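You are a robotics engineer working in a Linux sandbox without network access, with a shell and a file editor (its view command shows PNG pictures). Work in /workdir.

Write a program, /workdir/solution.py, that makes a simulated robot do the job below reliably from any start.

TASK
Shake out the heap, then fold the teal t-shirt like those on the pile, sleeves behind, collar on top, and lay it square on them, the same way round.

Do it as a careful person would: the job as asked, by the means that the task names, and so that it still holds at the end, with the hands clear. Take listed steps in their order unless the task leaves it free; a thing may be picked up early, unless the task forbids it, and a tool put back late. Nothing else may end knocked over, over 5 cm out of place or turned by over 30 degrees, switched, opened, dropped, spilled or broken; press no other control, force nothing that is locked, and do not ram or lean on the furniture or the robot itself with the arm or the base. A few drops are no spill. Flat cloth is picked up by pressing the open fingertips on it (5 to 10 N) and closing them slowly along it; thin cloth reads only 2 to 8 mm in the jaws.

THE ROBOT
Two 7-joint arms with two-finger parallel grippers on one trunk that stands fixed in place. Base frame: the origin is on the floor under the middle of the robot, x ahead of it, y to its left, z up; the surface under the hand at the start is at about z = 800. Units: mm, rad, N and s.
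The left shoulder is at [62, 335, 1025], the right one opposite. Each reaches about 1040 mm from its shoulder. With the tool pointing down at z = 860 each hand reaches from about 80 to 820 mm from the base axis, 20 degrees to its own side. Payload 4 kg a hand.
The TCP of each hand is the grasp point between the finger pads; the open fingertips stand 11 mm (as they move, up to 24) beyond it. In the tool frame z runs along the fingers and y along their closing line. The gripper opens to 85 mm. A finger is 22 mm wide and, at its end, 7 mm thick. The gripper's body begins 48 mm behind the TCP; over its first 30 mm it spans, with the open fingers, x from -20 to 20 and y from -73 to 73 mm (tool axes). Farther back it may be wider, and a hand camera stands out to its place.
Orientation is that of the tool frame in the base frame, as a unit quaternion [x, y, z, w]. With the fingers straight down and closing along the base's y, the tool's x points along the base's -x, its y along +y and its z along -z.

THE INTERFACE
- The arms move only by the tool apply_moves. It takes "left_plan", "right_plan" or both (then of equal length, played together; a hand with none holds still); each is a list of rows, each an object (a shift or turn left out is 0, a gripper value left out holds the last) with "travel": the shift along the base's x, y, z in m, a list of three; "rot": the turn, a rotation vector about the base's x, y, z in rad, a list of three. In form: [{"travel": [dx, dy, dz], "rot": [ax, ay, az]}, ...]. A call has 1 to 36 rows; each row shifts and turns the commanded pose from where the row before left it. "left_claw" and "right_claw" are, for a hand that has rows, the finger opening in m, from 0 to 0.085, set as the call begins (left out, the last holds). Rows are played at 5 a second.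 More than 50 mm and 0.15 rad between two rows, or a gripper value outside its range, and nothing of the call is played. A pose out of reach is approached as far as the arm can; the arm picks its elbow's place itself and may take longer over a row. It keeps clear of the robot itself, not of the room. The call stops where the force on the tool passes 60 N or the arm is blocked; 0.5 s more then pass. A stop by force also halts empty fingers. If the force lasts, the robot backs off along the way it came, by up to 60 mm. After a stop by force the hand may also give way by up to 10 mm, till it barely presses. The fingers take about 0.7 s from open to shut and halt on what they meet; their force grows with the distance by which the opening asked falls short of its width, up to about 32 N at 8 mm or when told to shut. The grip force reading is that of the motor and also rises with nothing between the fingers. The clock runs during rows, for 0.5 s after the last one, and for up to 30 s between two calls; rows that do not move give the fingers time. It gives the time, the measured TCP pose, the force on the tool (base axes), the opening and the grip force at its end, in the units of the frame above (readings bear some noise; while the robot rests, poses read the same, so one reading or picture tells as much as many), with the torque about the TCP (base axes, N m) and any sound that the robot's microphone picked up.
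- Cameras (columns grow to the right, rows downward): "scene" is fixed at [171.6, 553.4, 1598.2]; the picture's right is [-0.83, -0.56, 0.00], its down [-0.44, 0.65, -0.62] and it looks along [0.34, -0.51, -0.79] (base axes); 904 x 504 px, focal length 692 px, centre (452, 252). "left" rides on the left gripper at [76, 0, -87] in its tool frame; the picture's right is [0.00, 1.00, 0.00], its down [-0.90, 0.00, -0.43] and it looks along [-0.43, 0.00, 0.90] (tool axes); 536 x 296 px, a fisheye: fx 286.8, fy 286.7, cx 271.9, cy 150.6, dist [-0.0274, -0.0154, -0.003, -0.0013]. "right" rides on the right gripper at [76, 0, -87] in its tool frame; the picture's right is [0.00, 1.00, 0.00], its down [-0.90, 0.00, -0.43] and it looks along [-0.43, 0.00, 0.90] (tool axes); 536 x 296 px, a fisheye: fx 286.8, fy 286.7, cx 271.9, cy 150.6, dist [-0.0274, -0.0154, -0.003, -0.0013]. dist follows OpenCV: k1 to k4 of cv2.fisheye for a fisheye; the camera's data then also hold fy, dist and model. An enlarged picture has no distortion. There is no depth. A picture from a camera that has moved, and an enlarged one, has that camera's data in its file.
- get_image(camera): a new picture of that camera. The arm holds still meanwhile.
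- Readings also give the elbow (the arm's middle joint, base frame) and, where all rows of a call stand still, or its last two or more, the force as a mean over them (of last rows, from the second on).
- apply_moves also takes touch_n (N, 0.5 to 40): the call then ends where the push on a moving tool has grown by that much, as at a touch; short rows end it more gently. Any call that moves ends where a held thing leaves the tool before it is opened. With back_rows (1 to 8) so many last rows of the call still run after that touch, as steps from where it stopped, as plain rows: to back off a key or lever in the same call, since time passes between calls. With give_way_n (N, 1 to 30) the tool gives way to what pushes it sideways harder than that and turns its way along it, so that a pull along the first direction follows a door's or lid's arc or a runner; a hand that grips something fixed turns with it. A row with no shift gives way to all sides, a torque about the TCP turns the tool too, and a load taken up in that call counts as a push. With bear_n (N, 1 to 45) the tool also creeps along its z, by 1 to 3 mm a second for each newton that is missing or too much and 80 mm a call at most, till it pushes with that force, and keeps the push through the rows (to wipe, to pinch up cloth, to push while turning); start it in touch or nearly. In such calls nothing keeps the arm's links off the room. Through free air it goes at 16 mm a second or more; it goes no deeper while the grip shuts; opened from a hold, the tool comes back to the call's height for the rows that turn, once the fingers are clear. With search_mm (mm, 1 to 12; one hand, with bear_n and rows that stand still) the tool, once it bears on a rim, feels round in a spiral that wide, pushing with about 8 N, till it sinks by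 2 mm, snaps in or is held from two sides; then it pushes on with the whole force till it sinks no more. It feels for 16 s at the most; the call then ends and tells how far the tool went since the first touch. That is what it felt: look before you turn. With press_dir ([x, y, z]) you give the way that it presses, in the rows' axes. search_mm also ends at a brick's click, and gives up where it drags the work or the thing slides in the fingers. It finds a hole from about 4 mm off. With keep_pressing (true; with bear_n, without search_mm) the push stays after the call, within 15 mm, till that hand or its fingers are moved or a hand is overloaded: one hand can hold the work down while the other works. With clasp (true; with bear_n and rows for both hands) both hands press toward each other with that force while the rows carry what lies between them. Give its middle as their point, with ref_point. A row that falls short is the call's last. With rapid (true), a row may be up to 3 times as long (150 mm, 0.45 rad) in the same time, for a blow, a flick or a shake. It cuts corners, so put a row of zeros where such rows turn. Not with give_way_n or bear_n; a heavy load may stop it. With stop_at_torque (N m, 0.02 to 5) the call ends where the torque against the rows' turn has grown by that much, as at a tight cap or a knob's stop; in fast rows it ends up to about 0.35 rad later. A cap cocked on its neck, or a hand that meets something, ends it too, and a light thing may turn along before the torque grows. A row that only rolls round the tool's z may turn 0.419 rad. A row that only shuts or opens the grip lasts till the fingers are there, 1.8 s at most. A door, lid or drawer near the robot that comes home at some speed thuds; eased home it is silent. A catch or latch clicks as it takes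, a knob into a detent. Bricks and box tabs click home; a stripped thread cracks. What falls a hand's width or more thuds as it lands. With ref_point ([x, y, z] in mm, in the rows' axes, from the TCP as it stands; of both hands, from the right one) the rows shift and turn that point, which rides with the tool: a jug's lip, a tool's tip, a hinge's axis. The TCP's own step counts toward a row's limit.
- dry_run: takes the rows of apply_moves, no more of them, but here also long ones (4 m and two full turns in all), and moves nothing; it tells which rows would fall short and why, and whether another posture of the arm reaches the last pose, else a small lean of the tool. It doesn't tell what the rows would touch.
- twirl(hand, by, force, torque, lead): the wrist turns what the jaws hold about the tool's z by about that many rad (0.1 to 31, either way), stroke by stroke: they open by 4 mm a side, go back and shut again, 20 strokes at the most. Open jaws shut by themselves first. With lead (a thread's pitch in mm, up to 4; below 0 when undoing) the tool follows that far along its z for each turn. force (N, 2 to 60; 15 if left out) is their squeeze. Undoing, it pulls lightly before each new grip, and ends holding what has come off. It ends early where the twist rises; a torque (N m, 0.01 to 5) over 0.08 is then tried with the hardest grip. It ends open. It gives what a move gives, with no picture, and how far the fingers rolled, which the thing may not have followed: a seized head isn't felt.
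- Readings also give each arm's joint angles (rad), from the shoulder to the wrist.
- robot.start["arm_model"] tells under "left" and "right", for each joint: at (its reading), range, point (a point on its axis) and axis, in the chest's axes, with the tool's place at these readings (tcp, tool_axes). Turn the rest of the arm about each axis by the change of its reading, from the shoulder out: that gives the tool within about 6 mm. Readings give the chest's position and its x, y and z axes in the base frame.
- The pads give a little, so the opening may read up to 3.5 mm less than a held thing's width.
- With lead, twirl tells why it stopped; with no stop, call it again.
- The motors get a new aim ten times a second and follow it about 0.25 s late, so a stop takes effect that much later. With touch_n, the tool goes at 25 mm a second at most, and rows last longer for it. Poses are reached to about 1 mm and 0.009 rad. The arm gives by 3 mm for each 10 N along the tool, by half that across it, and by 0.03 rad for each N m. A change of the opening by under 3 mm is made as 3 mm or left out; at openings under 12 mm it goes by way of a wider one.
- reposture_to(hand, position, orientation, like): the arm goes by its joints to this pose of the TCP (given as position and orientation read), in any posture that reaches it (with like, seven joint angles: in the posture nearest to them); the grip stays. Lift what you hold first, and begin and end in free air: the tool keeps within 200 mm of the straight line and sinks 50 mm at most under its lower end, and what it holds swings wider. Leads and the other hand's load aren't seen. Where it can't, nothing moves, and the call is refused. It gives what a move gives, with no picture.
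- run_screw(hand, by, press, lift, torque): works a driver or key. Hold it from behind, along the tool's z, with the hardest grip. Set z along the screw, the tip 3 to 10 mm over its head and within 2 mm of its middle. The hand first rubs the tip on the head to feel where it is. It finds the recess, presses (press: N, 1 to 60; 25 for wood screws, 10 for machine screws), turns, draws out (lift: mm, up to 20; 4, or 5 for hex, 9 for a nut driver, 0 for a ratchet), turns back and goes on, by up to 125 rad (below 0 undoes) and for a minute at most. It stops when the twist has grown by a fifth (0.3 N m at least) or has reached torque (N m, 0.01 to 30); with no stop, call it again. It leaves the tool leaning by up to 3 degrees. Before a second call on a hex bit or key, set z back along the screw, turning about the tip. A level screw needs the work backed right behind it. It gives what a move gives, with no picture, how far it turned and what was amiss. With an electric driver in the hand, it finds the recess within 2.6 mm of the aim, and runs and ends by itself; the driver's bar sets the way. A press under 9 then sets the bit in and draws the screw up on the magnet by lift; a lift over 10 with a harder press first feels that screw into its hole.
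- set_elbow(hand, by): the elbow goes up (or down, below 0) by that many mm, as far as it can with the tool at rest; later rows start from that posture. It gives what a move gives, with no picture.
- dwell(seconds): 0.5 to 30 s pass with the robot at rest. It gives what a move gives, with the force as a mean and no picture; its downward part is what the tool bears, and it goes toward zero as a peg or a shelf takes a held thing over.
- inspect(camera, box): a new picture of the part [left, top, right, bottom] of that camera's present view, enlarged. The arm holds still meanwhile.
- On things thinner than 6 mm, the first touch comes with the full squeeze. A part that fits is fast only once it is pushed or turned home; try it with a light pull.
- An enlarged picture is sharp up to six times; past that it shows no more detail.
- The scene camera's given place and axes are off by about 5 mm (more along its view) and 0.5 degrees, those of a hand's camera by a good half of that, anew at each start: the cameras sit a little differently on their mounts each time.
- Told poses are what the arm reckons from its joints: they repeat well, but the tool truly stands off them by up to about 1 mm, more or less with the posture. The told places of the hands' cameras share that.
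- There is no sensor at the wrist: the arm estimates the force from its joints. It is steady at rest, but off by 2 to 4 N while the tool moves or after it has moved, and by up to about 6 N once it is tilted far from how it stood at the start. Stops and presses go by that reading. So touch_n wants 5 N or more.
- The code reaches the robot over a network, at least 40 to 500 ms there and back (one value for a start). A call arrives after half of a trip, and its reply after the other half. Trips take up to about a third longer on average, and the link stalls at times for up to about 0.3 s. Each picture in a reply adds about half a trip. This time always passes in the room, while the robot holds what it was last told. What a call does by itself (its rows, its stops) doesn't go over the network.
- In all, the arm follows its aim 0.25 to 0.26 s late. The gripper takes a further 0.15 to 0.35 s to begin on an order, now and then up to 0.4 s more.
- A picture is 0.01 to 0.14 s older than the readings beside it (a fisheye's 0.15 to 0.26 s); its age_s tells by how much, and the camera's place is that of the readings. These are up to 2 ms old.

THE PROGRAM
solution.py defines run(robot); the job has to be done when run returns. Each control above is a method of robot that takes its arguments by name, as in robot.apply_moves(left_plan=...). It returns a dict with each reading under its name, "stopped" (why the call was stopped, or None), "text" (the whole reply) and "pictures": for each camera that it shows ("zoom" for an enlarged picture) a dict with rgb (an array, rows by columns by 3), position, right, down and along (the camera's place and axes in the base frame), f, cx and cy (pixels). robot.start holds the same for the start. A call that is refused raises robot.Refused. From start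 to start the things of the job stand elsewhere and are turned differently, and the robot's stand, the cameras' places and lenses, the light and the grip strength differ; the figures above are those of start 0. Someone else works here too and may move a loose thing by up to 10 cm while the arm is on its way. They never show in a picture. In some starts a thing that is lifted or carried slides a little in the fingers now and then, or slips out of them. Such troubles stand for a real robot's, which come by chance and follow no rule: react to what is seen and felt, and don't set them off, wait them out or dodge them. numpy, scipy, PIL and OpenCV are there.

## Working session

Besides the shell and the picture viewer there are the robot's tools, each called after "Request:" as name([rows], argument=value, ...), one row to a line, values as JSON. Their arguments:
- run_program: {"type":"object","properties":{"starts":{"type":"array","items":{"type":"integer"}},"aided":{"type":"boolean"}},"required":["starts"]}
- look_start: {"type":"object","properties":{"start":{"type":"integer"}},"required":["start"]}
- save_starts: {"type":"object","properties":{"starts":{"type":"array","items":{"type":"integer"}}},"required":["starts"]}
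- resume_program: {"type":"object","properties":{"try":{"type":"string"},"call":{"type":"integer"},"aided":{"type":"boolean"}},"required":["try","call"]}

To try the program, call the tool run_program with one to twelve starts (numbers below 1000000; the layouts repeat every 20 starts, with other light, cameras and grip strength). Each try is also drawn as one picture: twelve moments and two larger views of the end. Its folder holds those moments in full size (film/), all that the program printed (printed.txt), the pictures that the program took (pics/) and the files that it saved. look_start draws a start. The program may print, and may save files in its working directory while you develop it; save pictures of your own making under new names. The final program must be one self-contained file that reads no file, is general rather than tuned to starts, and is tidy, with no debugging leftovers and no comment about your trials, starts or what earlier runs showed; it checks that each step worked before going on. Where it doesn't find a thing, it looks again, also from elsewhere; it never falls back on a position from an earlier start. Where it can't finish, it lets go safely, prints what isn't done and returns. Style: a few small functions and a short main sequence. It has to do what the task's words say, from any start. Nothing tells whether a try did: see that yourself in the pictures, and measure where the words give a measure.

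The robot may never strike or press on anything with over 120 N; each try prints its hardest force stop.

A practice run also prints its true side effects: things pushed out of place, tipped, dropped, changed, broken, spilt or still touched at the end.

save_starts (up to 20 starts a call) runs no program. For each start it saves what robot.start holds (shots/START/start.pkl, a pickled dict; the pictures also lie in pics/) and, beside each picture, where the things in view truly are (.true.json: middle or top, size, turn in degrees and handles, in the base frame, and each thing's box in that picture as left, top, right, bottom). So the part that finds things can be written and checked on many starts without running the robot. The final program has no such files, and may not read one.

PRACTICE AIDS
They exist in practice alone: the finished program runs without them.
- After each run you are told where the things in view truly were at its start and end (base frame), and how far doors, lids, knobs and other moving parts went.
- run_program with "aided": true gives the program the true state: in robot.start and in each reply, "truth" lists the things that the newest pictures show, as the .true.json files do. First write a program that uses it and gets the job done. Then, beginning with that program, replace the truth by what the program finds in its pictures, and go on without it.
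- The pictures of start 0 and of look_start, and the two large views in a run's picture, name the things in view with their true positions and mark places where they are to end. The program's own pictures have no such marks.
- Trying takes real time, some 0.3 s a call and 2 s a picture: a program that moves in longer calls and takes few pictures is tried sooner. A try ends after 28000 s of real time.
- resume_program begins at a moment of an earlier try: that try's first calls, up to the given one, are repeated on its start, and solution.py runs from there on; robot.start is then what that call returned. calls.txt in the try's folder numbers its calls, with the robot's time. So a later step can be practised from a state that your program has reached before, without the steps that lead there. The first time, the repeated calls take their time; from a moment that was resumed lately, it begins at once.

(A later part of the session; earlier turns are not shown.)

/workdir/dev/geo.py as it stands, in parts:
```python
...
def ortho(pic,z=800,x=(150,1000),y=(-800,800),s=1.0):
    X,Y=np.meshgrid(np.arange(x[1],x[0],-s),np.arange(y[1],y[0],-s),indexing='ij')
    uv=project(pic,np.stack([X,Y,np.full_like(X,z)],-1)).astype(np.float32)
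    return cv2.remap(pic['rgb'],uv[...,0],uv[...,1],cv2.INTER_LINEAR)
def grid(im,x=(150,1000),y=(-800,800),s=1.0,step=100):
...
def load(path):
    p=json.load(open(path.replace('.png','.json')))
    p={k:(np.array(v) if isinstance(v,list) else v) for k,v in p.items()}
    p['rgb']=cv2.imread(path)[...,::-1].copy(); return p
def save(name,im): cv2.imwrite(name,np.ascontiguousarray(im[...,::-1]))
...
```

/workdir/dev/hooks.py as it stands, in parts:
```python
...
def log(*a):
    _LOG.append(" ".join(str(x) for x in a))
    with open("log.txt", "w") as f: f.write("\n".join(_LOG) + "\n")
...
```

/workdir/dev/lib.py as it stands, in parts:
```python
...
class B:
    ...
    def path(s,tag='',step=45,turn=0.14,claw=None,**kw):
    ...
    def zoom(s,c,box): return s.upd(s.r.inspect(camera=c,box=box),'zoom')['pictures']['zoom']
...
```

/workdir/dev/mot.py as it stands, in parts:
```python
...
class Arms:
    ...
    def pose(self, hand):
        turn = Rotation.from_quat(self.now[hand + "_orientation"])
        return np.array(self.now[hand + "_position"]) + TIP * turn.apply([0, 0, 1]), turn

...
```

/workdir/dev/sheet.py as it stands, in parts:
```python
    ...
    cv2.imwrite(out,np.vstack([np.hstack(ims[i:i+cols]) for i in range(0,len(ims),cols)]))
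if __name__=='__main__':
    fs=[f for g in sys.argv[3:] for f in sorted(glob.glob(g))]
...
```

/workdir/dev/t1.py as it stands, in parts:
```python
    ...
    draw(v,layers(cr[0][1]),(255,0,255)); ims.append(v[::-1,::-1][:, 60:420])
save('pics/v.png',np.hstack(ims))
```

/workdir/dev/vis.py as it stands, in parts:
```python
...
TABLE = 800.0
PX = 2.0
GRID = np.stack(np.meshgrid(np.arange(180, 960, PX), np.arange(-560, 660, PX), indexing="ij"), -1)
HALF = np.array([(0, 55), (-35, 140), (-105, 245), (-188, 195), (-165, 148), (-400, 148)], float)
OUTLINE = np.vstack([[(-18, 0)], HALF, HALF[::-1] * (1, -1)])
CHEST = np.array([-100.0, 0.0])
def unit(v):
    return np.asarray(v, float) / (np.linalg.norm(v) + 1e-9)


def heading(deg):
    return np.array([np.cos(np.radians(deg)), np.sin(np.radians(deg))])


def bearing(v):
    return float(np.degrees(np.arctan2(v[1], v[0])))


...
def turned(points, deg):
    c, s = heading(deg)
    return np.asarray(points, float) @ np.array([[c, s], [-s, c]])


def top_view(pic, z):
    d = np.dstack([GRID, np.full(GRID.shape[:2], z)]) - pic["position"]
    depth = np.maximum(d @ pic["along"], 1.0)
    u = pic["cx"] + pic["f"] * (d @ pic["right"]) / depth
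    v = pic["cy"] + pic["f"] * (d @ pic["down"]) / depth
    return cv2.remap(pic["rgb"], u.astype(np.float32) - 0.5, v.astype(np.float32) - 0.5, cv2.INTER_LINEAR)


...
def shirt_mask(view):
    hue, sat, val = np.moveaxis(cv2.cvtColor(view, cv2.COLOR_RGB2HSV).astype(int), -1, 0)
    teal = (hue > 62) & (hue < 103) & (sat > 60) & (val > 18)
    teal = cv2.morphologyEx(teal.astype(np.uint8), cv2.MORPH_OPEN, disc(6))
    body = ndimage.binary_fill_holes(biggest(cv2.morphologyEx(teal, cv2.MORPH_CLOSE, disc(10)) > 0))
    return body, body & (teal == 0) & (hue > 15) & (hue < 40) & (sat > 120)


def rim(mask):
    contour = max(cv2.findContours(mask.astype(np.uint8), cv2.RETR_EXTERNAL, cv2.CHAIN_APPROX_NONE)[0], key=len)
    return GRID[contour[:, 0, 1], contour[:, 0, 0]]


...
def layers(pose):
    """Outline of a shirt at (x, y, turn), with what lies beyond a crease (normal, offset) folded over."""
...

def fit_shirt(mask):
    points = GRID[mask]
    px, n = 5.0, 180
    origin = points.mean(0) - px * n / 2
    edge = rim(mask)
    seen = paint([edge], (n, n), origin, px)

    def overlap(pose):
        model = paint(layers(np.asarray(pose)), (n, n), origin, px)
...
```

```bash
cd /workdir; for i in 0 1 4 6; do echo == $i; egrep "^look|^spread|TROUBLE|stopped|Error|^fold" runs/005_start$i/log.txt | cut -c1-260; done; tail -22 runs/005_start1/log.txt | cut -c1-200; for i in 0 1 2 3 4 5 6 7 8 9 10 11; do grep '^#' runs/005_start$i/log.txt | tail -1 | cut -c1-25; done
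```

```text
== 0
look 28944 0 0.227 [541. 190.  27.] [(np.float64(0.448), 132), (np.float64(0.438), 352), (np.float64(0.433), 290), (np.float64(0.424), 180)]
look 63452 463 0.493 [581.  92. 266.] [(np.float64(0.815), 151), (np.float64(0.812), 142), (np.float64(0.811), 143), (np.float64(0.81), 152)]
look 87312 0 0.656 [526. 132. 217.] [(np.float64(0.908), 218), (np.float64(0.902), 217), (np.float64(0.899), 218), (np.float64(0.888), 221)]
spread True False [553. 124. 218.  -1. 125.] [[[418.2, 183.9], [1.0, 0.2]], [[578.3, -20.9], [0.5, 0.9]]]
#51 t=137.7 w=1235 apply_m carry_pair<spread L[709, 315, 1179] f[-4, 1, -6] o2.5 R[751, 80, 1168] f[1, 2, 0] o3.1 stopped in row 8 (left hand): the arm was blocked (hand on something outside); the commanded pose is now the measured one stops so far: 1 | stoppe
TROUBLE stopped in row 8 (left hand): the arm was blocked (hand on something outside); the commanded pose is now the measured one
#53 t=141.3 w=1262 apply_m let_go L[699, 315, 1196] f[-2, 1, -5] o40.3 R[753, 83, 1173] f[1, 1, -5] o40.0 stopped in row 2 (right hand): the force on the tool passed its limit at 60 N (the readings are from after the stop); the commanded pose is now the measur
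    raise Trouble(reply["stopped"])
<run_path>.Trouble: stopped in row 8 (left hand): the arm was blocked (hand on something outside); the commanded pose is now the measured one
    raise Trouble(reply["stopped"])
<run_path>.Trouble: stopped in row 2 (right hand): the force on the tool passed its limit at 60 N (the readings are from after the stop); the commanded pose is now the measured one
== 1
look 28092 0 0.22 [531. 174.  27.] [(np.float64(0.431), 138), (np.float64(0.43), 310), (np.float64(0.421), 310), (np.float64(0.41), 352)]
look 104144 517 0.774 [537. 127. 222.] [(np.float64(0.919), 223), (np.float64(0.911), 221), (np.float64(0.816), -5), (np.float64(0.811), 0)]
spread False True [543. 129. 223.   0. 168.] [[[394.7, 215.7], [0.9, 0.3]], [[621.1, -24.4], [0.4, 0.9]]]
look 139824 516 0.925 [533.  58. 269.] [(np.float64(0.924), 269), (np.float64(0.924), 270), (np.float64(0.922), 269), (np.float64(0.922), 270)]
spread True True [533.  58. 269.] [[[697.0, 5.3], [-0.4, 0.9]], [[367.1, 13.4], [0.4, 0.9]]]
#43 t=122.3 w=1071 apply_m carry_pair<spread L[685, 355, 1183] f[-6, 0, 3] o2.4 R[678, 46, 1181] f[0, -1, -2] o2.4 stopped in row 8 (left hand): the force on the tool passed its limit at 60 N (the readings are from after the stop); the commanded pose is now th
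TROUBLE stopped in row 8 (left hand): the force on the tool passed its limit at 60 N (the readings are from after the stop); the commanded pose is now the measured one
#45 t=129.5 w=1100 apply_m let_go L[675, 356, 1192] f[1, 1, 0] o40.3 R[675, 46, 1212] f[-1, -1, 2] o40.3 stopped in row 2 (left hand): the force on the tool passed its limit at 60 N (the readings are from after the stop); the commanded pose is now the measured
    raise Trouble(reply["stopped"])
<run_path>.Trouble: stopped in row 8 (left hand): the force on the tool passed its limit at 60 N (the readings are from after the stop); the commanded pose is now the measured one
    raise Trouble(reply["stopped"])
<run_path>.Trouble: stopped in row 2 (left hand): the force on the tool passed its limit at 60 N (the readings are from after the stop); the commanded pose is now the measured one
== 4
look 28292 0 0.223 [538. 191.  27.] [(np.float64(0.433), 353), (np.float64(0.431), 104), (np.float64(0.429), 312), (np.float64(0.428), 318)]
look 57772 432 0.454 [528. 120. 224.] [(np.float64(0.752), 149), (np.float64(0.743), 147), (np.float64(0.739), 152), (np.float64(0.732), 134)]
look 80300 0 0.61 [659. 167. 349.] [(np.float64(0.81), 222), (np.float64(0.767), 235), (np.float64(0.765), 230), (np.float64(0.764), 169)]
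look 91452 433 0.7 [528. 244. 140.] [(np.float64(0.883), 139), (np.float64(0.882), 139), (np.float64(0.874), 138), (np.float64(0.821), 194)]
spread False True [539. 249. 139.   5. 130.] [[[610.4, 405.9], [0.4, -0.9]], [[395.0, 155.8], [1.0, -0.3]]]
look 112040 535 0.817 [538.  53. 270.] [(np.float64(0.882), 270), (np.float64(0.872), 267), (np.float64(0.855), 50), (np.float64(0.854), 51)]
spread True True [544.  55. 270.  57. 232.] [[[708.8, 7.7], [-0.4, 0.9]], [[378.8, 6.6], [0.4, 0.9]]]
TROUBLE the left hand holds no cloth
look 124948 541 0.899 [532.  48. 268.] [(np.float64(0.947), 270), (np.float64(0.944), 267), (np.float64(0.935), 266), (np.float64(0.903), 269)]
spread True True [540.  56. 270.  90. 272.] [[[705.0, 7.5], [-0.4, 0.9]], [[375.0, 7.0], [0.4, 0.9]]]
TROUBLE the left hand holds no cloth
look 131452 535 0.923 [531.  58. 268.] [(np.float64(0.928), 270), (np.float64(0.925), 268), (np.float64(0.92), 267), (np.float64(0.92), 267)]
spread True True [531.  58. 268.] [[[694.3, 3.2], [-0.4, 0.9]], [[364.5, 16.9], [0.4, 0.9]]]
TROUBLE the left hand holds no cloth
== 6
look 28424 0 0.223 [542. 189.  27.] [(np.float64(0.438), 108), (np.float64(0.436), 312), (np.float64(0.436), 104), (np.float64(0.433), 352)]
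look 56424 495 0.441 [542. 103. 214.] [(np.float64(0.781), 257), (np.float64(0.748), 156), (np.float64(0.734), 155), (np.float64(0.732), 339)]
look 77408 0 0.587 [672. 178. 355.] [(np.float64(0.832), 219), (np.float64(0.824), 221), (np.float64(0.818), 171), (np.float64(0.817), 171)]
look 86860 0 0.655 [531. 162. 215.] [(np.float64(0.895), 214), (np.float64(0.894), 214), (np.float64(0.877), 216), (np.float64(0.874), 167)]
spread True False [559. 150. 214.  -5. 126.] [[[428.8, 219.3], [1.0, 0.2]], [[574.4, 3.9], [0.5, 0.9]]]
#71 t=194.3 w=1651 apply_m carry_pair<spread L[708, 317, 1188] f[-1, -1, -1] o2.1 R[751, 77, 1169] f[0, 1, -3] o2.1 stopped in row 8 (left hand): the arm was blocked (hand on something outside); the commanded pose is now the measured one stops so far: 1 | stop
TROUBLE stopped in row 8 (left hand): the arm was blocked (hand on something outside); the commanded pose is now the measured one
#73 t=197.4 w=1670 apply_m let_go L[694, 315, 1209] f[0, -2, 2] o39.9 R[749, 80, 1179] f[-3, 2, -6] o39.9 stopped in row 2 (right hand): the force on the tool passed its limit at 60 N (the readings are from after the stop); the commanded pose is now the measur
    raise Trouble(reply["stopped"])
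<run_path>.Trouble: stopped in row 8 (left hand): the arm was blocked (hand on something outside); the commanded pose is now the measured one
    raise Trouble(reply["stopped"])
<run_path>.Trouble: stopped in row 2 (right hand): the force on the tool passed its limit at 60 N (the readings are from after the stop); the commanded pose is now the measured one
    raise Trouble(reply["stopped"])
<run_path>.Trouble: stopped in row 8 (left hand): the force on the tool passed its limit at 60 N (the readings are from after the stop); the commanded pose is now the measured one

During handling of the above exception, another exception occurred:

Traceback (most recent call last):
  File "solution.py", line 490, in run
    try: main(Arms(robot))
         ~~~~^^^^^^^^^^^^^
  File "solution.py", line 444, in main
    arms.let_go(HANDS)
    ~~~~~~~~~~~^^^^^^^
  File "solution.py", line 249, in let_go
    self.move({h: [(self.tip(h) + (0, 0, 70), self.pose(h)[1])] for h in hands})
    ~~~~~~~~~^^^^^^^^^^^^^^^^^^^^^^^^^^^^^^^^^^^^^^^^^^^^^^^^^^^^^^^^^^^^^^^^^^^
  File "solution.py", line 224, in move
    self.play(rows, opening, **({"rapid": True} if step > 45 else {}))
    ~~~~~~~~~^^^^^^^^^^^^^^^^^^^^^^^^^^^^^^^^^^^^^^^^^^^^^^^^^^^^^^^^^
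  File "solution.py", line 211, in play
    raise Trouble(reply["stopped"])
<run_path>.Trouble: stopped in row 2 (left hand): the force on the tool passed its limit at 60 N (the readings are from after the stop); the commanded pose is now the measured one

#53 t=141.3 w=1262 apply_
#45 t=129.5 w=1100 apply_
#53 t=139.4 w=1229 apply_
#45 t=115.9 w=1006 apply_
#98 t=212.5 w=1693 apply_
#65 t=166.6 w=1511 apply_
#73 t=197.4 w=1670 apply_
#73 t=202.0 w=1832 apply_
#91 t=249.8 w=2187 apply_
#85 t=237.7 w=1848 apply_
#53 t=142.7 w=1302 apply_
#45 t=119.2 w=1384 apply_
```

```bash
cd /workdir; cat > dev/tops.py <<'E'
import sys,glob,os; sys.path.insert(0,'dev')
from geo import load,save
from vis import *
def tile(f,sz,z=805,x=(260,860),y=(-110,570),fit=False):
    p=load(f); v=top_view(p,z)
    if fit:
        m,sun=shirt_mask(v); flat,cr=fit_shirt(m); b=flat if not cr or flat[0]>cr[0][0]-0.03 else cr[0]
        for q in layers(b[1]):
            if len(q)>2: cv2.polylines(v,[np.round((q-GRID[0,0])[:,::-1]/PX).astype(np.int32)],True,(255,0,255),1,cv2.LINE_AA)
    v=v[int((x[0]-180)/PX):int((x[1]-180)/PX),int((y[0]+560)/PX):int((y[1]+560)/PX)][::-1,::-1]
    v=cv2.resize(v,(sz,int(sz*v.shape[0]/v.shape[1])),interpolation=cv2.INTER_AREA)
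    cv2.putText(v,f.split('/')[1].split('start')[-1]+':'+os.path.basename(f)[:3]+(f' {b[0]:.2f}' if fit else ''),(3,12),0,0.4,(255,255,255),1)
    return v
def rows(run,starts,sz=200,skip=1,n=9,**kw):
    R=[]
    for s in starts:
        fs=[f for f in sorted(glob.glob(f'runs/{run}_start{s}/pics/*zoom.png')) if load(f)['position'][1]>100][skip:skip+n]
        T=[tile(f,sz,**kw) for f in fs]
        if T: R.append(T)
    m=max(map(len,R))
    save('pics/v.png',np.vstack([np.hstack(T+[T[0]*0]*(m-len(T))) for T in R]))
if __name__=='__main__':
    rows(sys.argv[1],sys.argv[2].split(','),int(sys.argv[3]),int(sys.argv[4]),int(sys.argv[5]))
E
python3 dev/tops.py 005 0,1,2,3,4,5,6,8,9 190 1 10
```

```text
(no output)
```

View /workdir/pics/v.png

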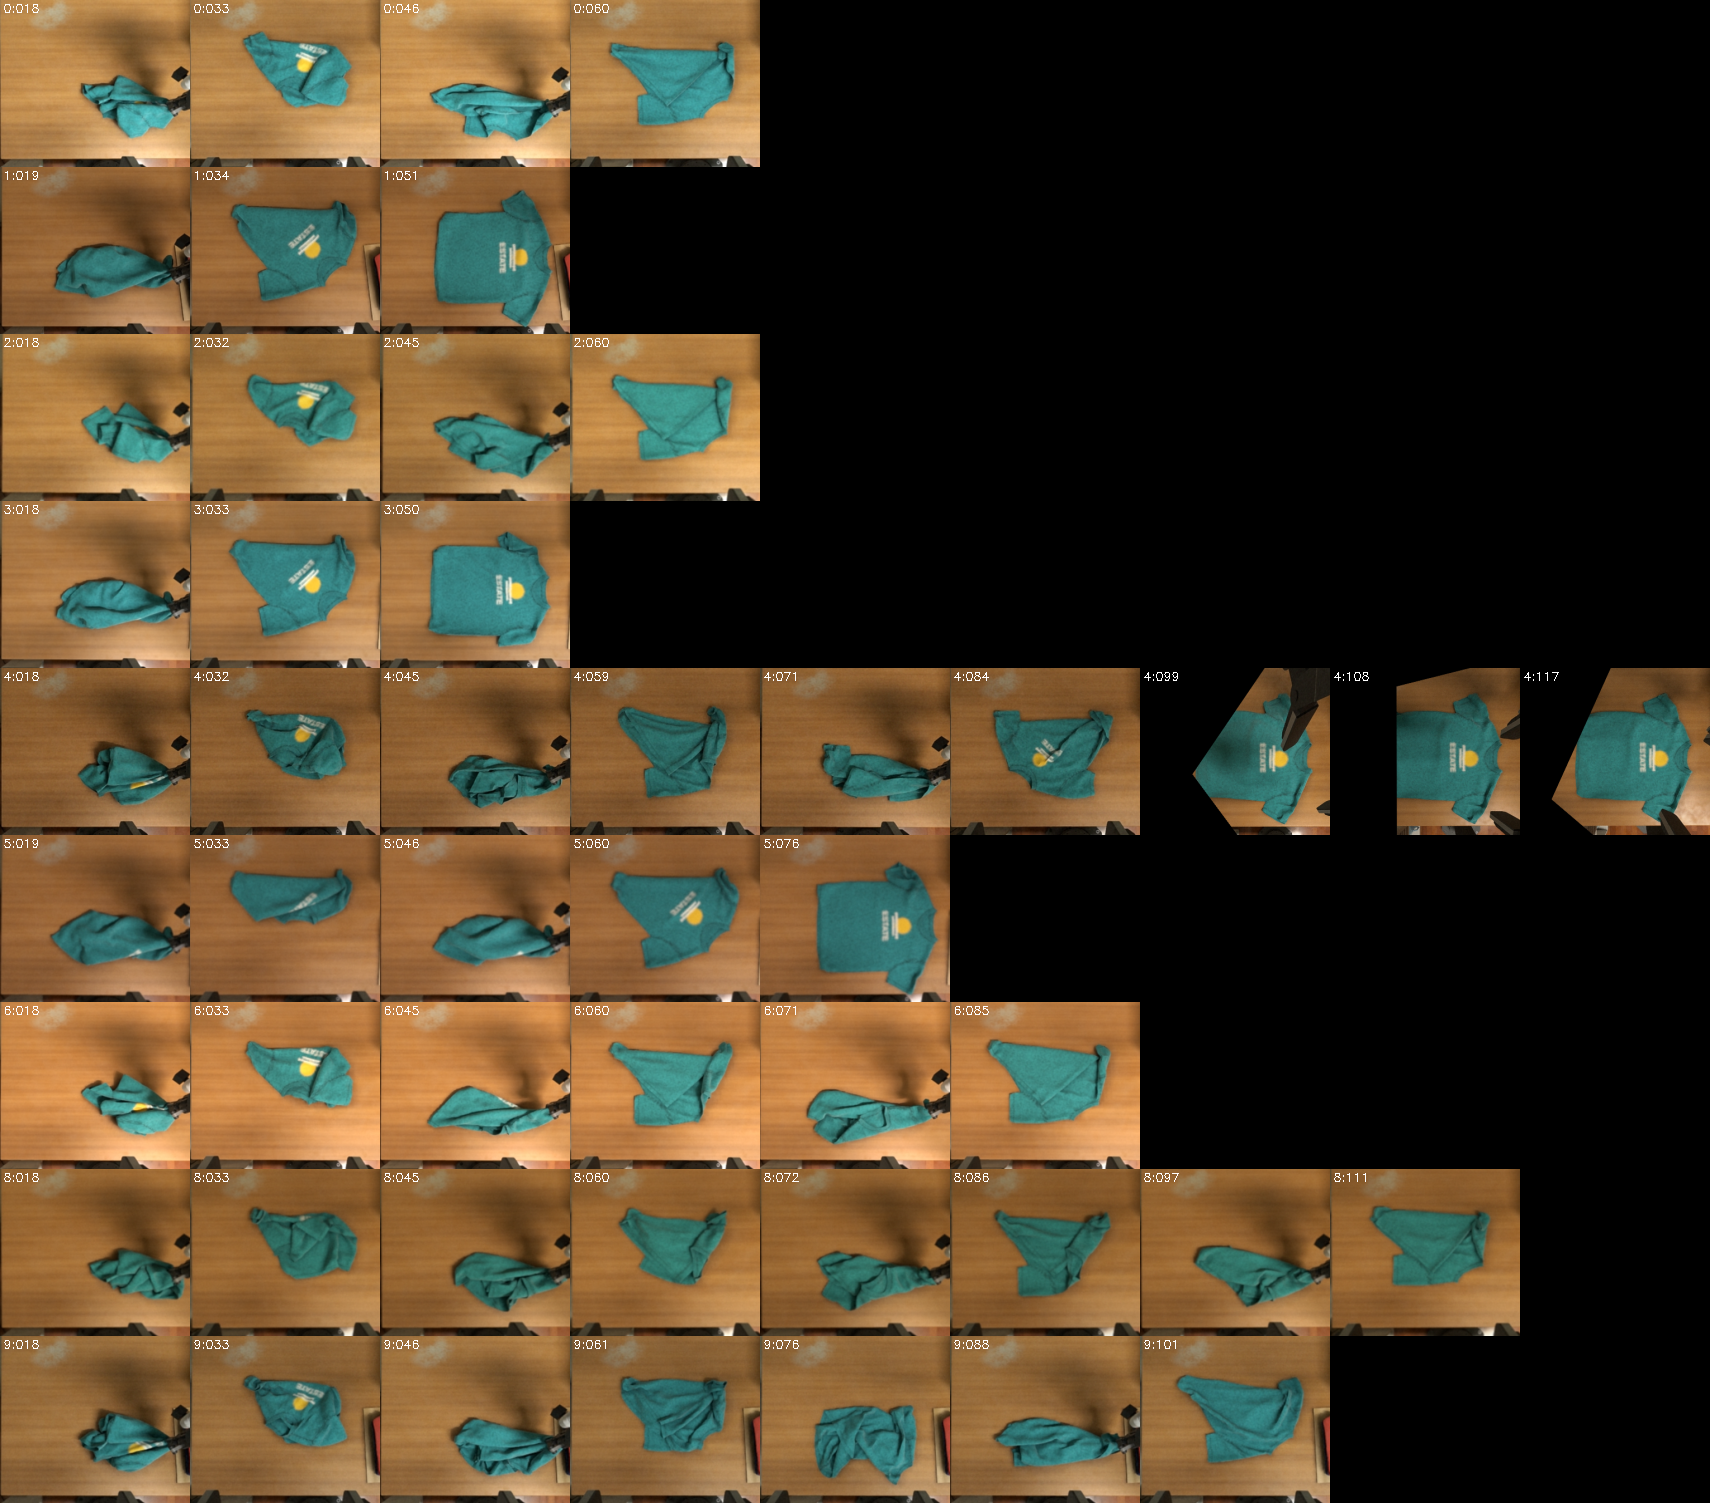

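```bash
cd /workdir; python3 - <<'E'
import sys; sys.path.insert(0,'dev')
from geo import *
ims=[]
for f in ('runs/005_start1/pics/051_zoom.png','runs/005_start3/pics/050_zoom.png','runs/005_start5/pics/076_zoom.png'):
    p=load(f); kw=dict(x=(260,800),y=(-80,420),s=0.85)
    ims.append(grid(ortho(p,z=805,**kw),step=50,**kw))
save('pics/v.png',np.hstack(ims))
E
for i in 1 3 5; do grep TRUTH runs/005_start$i/log.txt | tail -1; done; grep -A12 "spread False" runs/005_start4/log.txt | cut -c1-330 | tail -6;  grep -A10 "spread False" runs/005_start1/log.txt | cut -c1-130
```

```text
   TRUTH {'own_corners': [[651.0, 329.0, 802.0], [383.0, 352.0, 802.0], [294.0, 45.0, 805.0], [758.0, 60.0, 805.0]], 'neck': [530.0, -23.0, 802.0], 'lies_open': 0.92, 'top_z': 826.0}
   TRUTH {'own_corners': [[681.0, 354.0, 806.0], [399.0, 391.0, 816.0], [391.0, 71.0, 801.0], [700.0, 101.0, 817.0]], 'neck': [533.0, -23.0, 802.0], 'lies_open': 0.89, 'top_z': 828.0}
   TRUTH {'own_corners': [[675.0, 358.0, 802.0], [388.0, 349.0, 802.0], [294.0, 20.0, 808.0], [729.0, 62.0, 804.0]], 'neck': [535.0, -57.0, 802.0], 'lies_open': 0.96, 'top_z': 832.0}
#71 t=176.6 w=1605 apply_m carry_pair<spread L[376, 381, 1171] f[2, 1, -1] o2.3 R[685, 379, 1170] f[0, 0, 0] o2.3  
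#72 t=179.9 w=1629 apply_m carry_pair<spread L[376, 20, 807] f[0, 2, 2] o2.3 R[684, 20, 808] f[-1, -2, 1] o2.3  
#73 t=181.2 w=1637 apply_m let_go<spread L[376, 20, 807] f[0, 0, 2] o40.3 R[684, 20, 808] f[0, -2, -1] o40.3  
#74 t=182.4 w=1643 apply_m let_go<spread L[376, 20, 878] f[2, 3, -1] o40.3 R[684, 20, 878] f[0, -2, 0] o40.3  
#75 t=184.3 w=1647 apply_m look L[380, 66, 974] f[2, 0, -2] o85.1 R[633, -32, 936] f[0, -2, 0] o84.7  
#76 t=184.3 w=1649 inspect picture<look L[380, 66, 974] f[2, 0, -2] o85.1 R[633, -32, 936] f[0, -2, 0] o84.7  
spread False True [543. 129. 223.   0. 168.] [[[394.7, 215.7], [0.9, 0.3]], [[621.1, -24.4], [0.4, 0.9]]]
#25 t=75.3 w=690 apply_m pinch<spread L[402, 221, 931] f[0, 1, -1] o40.3 R[622, -17, 933] f[-1, 0, -1] o40.3  
#26 t=77.7 w=700 apply_m pinch<spread L[403, 221, 807] f[-1, 0, 1] o40.3 R[623, -16, 805] f[0, 2, 2] o40.3  
#27 t=79.6 w=718 apply_m pinch<spread L[404, 221, 801] f[-1, 1, 7] o40.8 R[623, -16, 801] f[-1, 0, 5] o40.8  
#28 t=81.6 w=741 apply_m pinch<spread L[405, 220, 803] f[2, 1, 7] o2.4 R[624, -14, 803] f[-1, 1, 6] o2.4  
#29 t=84.5 w=773 apply_m carry_pair<spread L[478, 354, 1296] f[0, 1, -1] o2.4 R[479, 45, 1295] f[0, 0, 0] o2.4  
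#30 t=88.5 w=813 apply_m shake<spread L[478, 355, 1297] f[1, 0, 0] o2.4 R[479, 45, 1295] f[-1, 0, -2] o2.4  
#31 t=91.9 w=849 apply_m carry_pair<spread L[377, 379, 1169] f[0, 0, 0] o2.4 R[684, 380, 1171] f[0, -2, -2] o2.4  
#32 t=95.5 w=886 apply_m carry_pair<spread L[376, 20, 808] f[0, 1, 0] o2.4 R[684, 19, 807] f[0, 0, 1] o2.4  
#33 t=97.1 w=901 apply_m let_go<spread L[376, 20, 808] f[0, 0, 0] o40.3 R[684, 19, 807] f[0, 0, 0] o40.3  
#34 t=99.1 w=913 apply_m let_go<spread L[376, 21, 878] f[0, 1, 0] o40.3 R[684, 19, 877] f[-1, 0, -2] o40.3  
```

View /workdir/pics/v.png

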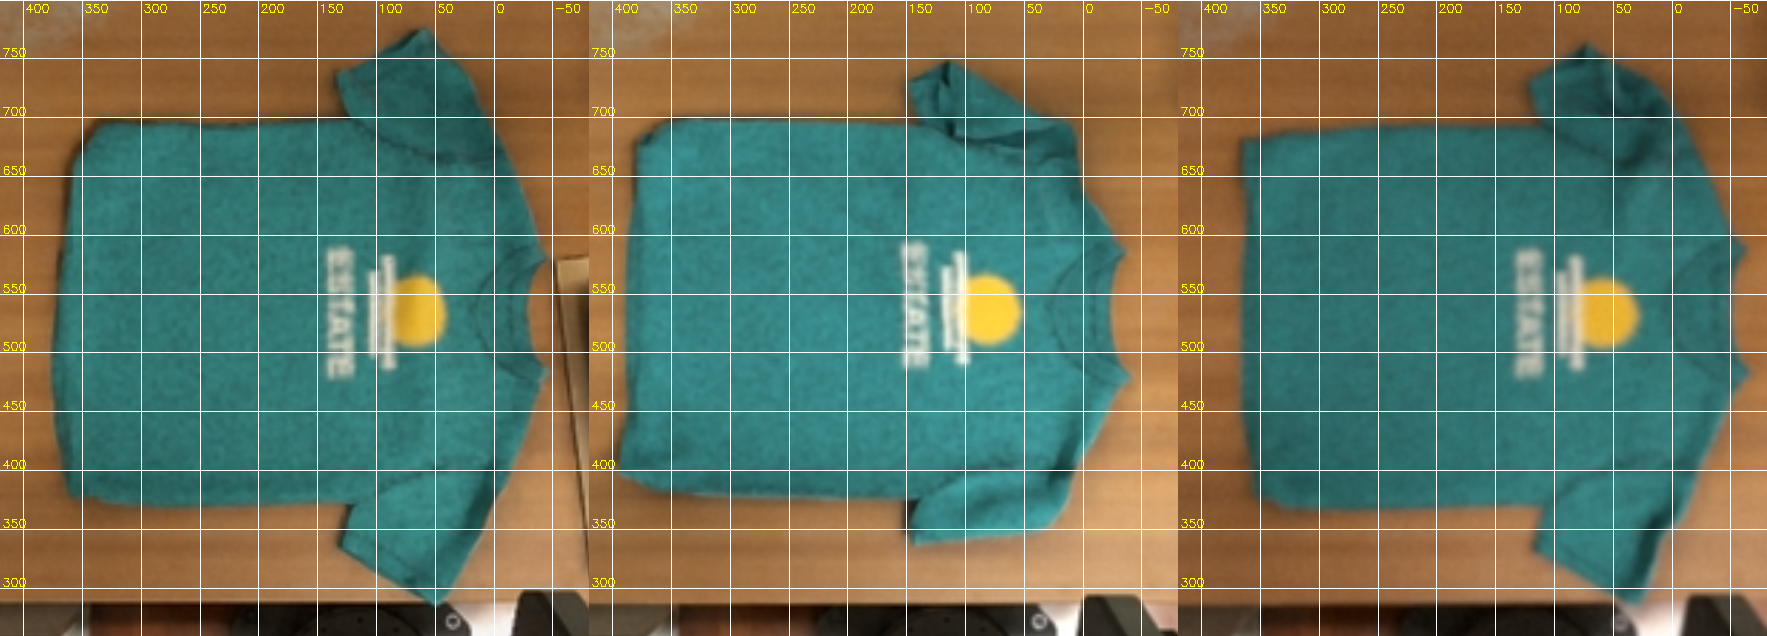

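```bash
cd /workdir; python3 - <<'E'
import re
s=open('dev/vis.py').read()
s=s.replace("[(0, 55), (-35, 140), (-105, 245), (-188, 195), (-165, 148), (-400, 148)]","[(0, 53), (-42, 138), (-95, 245), (-180, 198), (-170, 161), (-422, 157)]")
i=s.index('def fit_shirt')
s=s[:i]+'''class Silhouette:
    """What is seen of the shirt from above, and how well an outline lies on it."""
    PX, SIZE = 4.0, (220, 220)

    def __init__(self, mask, face_up):
        self.points, self.edge, self.face_up = GRID[mask], rim(mask), face_up
        self.middle, self.area = self.points.mean(0), mask.sum() * PX**2
        self.origin = self.middle - self.PX * self.SIZE[0] / 2
        self.seen = self.paint([self.edge])

    def paint(self, polygons):
        return paint(polygons, self.SIZE, self.origin, self.PX)

    def overlap(self, pose):
        model = self.paint(layers(pose))
        return np.count_nonzero(model & self.seen) / np.count_nonzero(model | self.seen)

    def polish(self, pose):
        simplex = np.vstack([pose, pose + np.diag([15, 15, 6, 6, 15][:len(pose)])])
        return optimize.minimize(lambda p: -self.overlap(p), pose, method="Nelder-Mead",
                                 options=dict(initial_simplex=simplex, xatol=0.5, fatol=1e-3)).x

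    def best_of(self, guesses, count):
        return max((self.polish(p) for p in sorted(guesses, key=self.overlap)[-count:]), key=self.overlap)

    def fit_flat(self):
        return self.best_of([np.r_[self.middle + 90 * heading(a), a] for a in range(0, 360, 10)], 3)

    def fit_creased(self):
        hull = cv2.approxPolyDP(cv2.convexHull(self.edge.astype(np.float32)), 14, True)[:, 0].astype(float)
        guesses = []
        for a, b in sorted(zip(hull, np.roll(hull, 1, 0)), key=lambda s: -np.linalg.norm(s[0] - s[1]))[:3]:
            normal = unit(turned(b - a, 90))
            normal *= np.sign((a - self.middle) @ normal)
            opened = self.paint([self.edge, self.edge - 2 * np.outer((self.edge - a) @ normal, normal)])
            for angle in range(0, 360, 10):
                outline = turned(OUTLINE - CHEST, angle)
                stamp = paint([outline], tuple((np.ptp(outline, axis=0) / self.PX + 2).astype(int)), outline.min(0), self.PX)
                match = cv2.matchTemplate(opened, stamp, cv2.TM_CCORR)
                chest = self.origin + self.PX * np.array(np.unravel_index(match.argmax(), match.shape)) - outline.min(0)
                guesses.append(np.r_[chest, angle, bearing(normal), abs((a - chest) @ normal)])
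        return self.best_of(guesses, 7)

    def nearest(self, point):
        return self.edge[np.argmin(np.linalg.norm(self.edge - point, axis=1))]

    def extreme(self, direction):
        return self.edge[np.argmax(self.edge @ direction)]


def see_shirt(pic):
    mask, sun = shirt_mask(top_view(pic, TABLE + 5))
    return Silhouette(mask, sun.sum() * PX**2 > 250)


def on_shirt(pose, point):
    return turned(np.asarray(point, float) - CHEST, pose[2]) + pose[:2]
'''
open('dev/vis.py','w').write(s)
E
cat > dev/t2.py <<'E'
import sys,time,glob,re,ast; sys.path.insert(0,'dev')
from geo import load,save
from vis import *
for d in sorted(glob.glob(f'runs/{sys.argv[1]}_start*')):
    L=open(d+'/log.txt').read().split('\n'); fs=sorted(glob.glob(d+'/pics/*zoom.png')); k=0
    for i,l in enumerate(L):
        if ' inspect ' in l:
            f=fs[k]; k+=1
            if 'picture<look' not in l or 'TRUTH' not in L[i+1]: continue
            T=ast.literal_eval(L[i+1].split('TRUTH')[1].strip()); s=see_shirt(load(f))
            if s.area<40000: continue
            a,b=s.fit_flat(),s.fit_creased(); p=a if s.overlap(a)>s.overlap(b)-0.03 else b
            print(f[9:],int(s.area),int(s.face_up),f'{s.overlap(a):.3f} {s.overlap(b):.3f}','neck err',int(np.linalg.norm(on_shirt(p,(-18,0))-T['neck'][:2])),T['lies_open'],np.round(p).astype(int))
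E
python3 dev/t2.py 005 | sed 's/_zoom.png//;s/.pics//' | sort -k5 -n;  grep -h "carry_pair<shake_out" runs/005_start*/log.txt | grep ', 12[67]' | python3 -c "
import sys,re
print([(lambda a:(a[0]-a[1]))([int(x) for x in re.findall(r'[LR]\[\d+, (-?\d+)',l)]) for l in sys.stdin])"
```

```text
start4/032 57772 1 0.415 0.712 neck err 29 0.41 [600 188 153  -7  92]
start7/033 58204 1 0.417 0.721 neck err 11 0.41 [596 194 156 -10 108]
start10/033 60108 1 0.430 0.740 neck err 34 0.41 [621 206 151  -5  89]
start9/033 61392 1 0.439 0.746 neck err 39 0.42 [613 198 153  -9  84]
start7/062 74728 0 0.529 0.750 neck err 98 0.52 [ 567  150   24 -129   73]
start8/060 63368 0 0.452 0.750 neck err 28 0.43 [615 156 201   0  82]
start6/033 56424 1 0.405 0.753 neck err 186 0.4 [501  85 260 169   5]
start2/032 60612 1 0.434 0.765 neck err 199 0.43 [461 105 243 154  -5]
start8/086 72104 0 0.514 0.769 neck err 74 0.5 [562 142 225   0 118]
start8/033 62296 0 0.446 0.771 neck err 17 0.43 [619 185 151  -6  90]
start0/033 63452 1 0.455 0.776 neck err 67 0.44 [626 211 142 -12  91]
start9/076 75496 0 0.536 0.787 neck err 228 0.53 [590  82 265   3   9]
start4/059 80300 0 0.568 0.789 neck err 25 0.55 [546 104 218  -9 118]
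start6/060 77408 0 0.546 0.789 neck err 31 0.54 [562 141 222  -2 119]
start5/033 59236 0 0.423 0.797 neck err 232 0.41 [713  90 269  -1   0]
start7/087 82256 0 0.568 0.852 neck err 16 0.55 [552 142 211  -8 118]
start9/061 75952 0 0.540 0.852 neck err 180 0.51 [627 225 158  -3  74]
start11/033 100432 1 0.703 0.873 neck err 11 0.68 [543 130 222   2 167]
start4/084 91452 1 0.635 0.875 neck err 4 0.63 [536 255 142   3 137]
start10/061 86496 0 0.613 0.876 neck err 184 0.58 [640 197 167  -1  54]
start2/060 83864 0 0.592 0.877 neck err 13 0.59 [552 116 217  -5 123]
start4/099 112040 1 0.786 0.878 neck err 4 0.92 [539  54 269  58 239]
start8/111 83852 0 0.595 0.888 neck err 16 0.56 [570 134 212  -5 125]
start5/060 101812 1 0.711 0.891 neck err 15 0.69 [549 114 222   6 167]
start9/101 89840 0 0.630 0.891 neck err 12 0.62 [549 125 215  -4 134]
start6/085 86860 0 0.611 0.899 neck err 19 0.59 [551 142 210  -7 131]
start0/060 87312 0 0.612 0.904 neck err 12 0.59 [547 116 215  -4 130]
start3/033 102876 1 0.718 0.906 neck err 9 0.68 [542 121 223   0 168]
start1/034 104144 1 0.722 0.926 neck err 4 0.69 [545 120 221  -3 159]
start4/117 131452 1 0.921 0.933 neck err 2 0.92 [539  49 269]
start11/049 134788 1 0.936 0.939 neck err 21 0.92 [526  49 270]
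start3/050 134020 1 0.931 0.948 neck err 5 0.89 [534  65 269]
start1/051 139824 1 0.960 0.963 neck err 9 0.92 [532  50 270]
start4/108 124948 1 0.879 0.965 neck err 8 0.92 [543  53 270  90 277]
start5/076 140736 1 0.975 0.977 neck err 15 0.96 [529  40 271]
[268, 370, 361, 256, 341, 336, 267, 361, 353, 274, 308, 340, 367, 361, 263, 385, 384, 278, 345, 384, 232, 288, 350, 357, 267, 286, 386]
```

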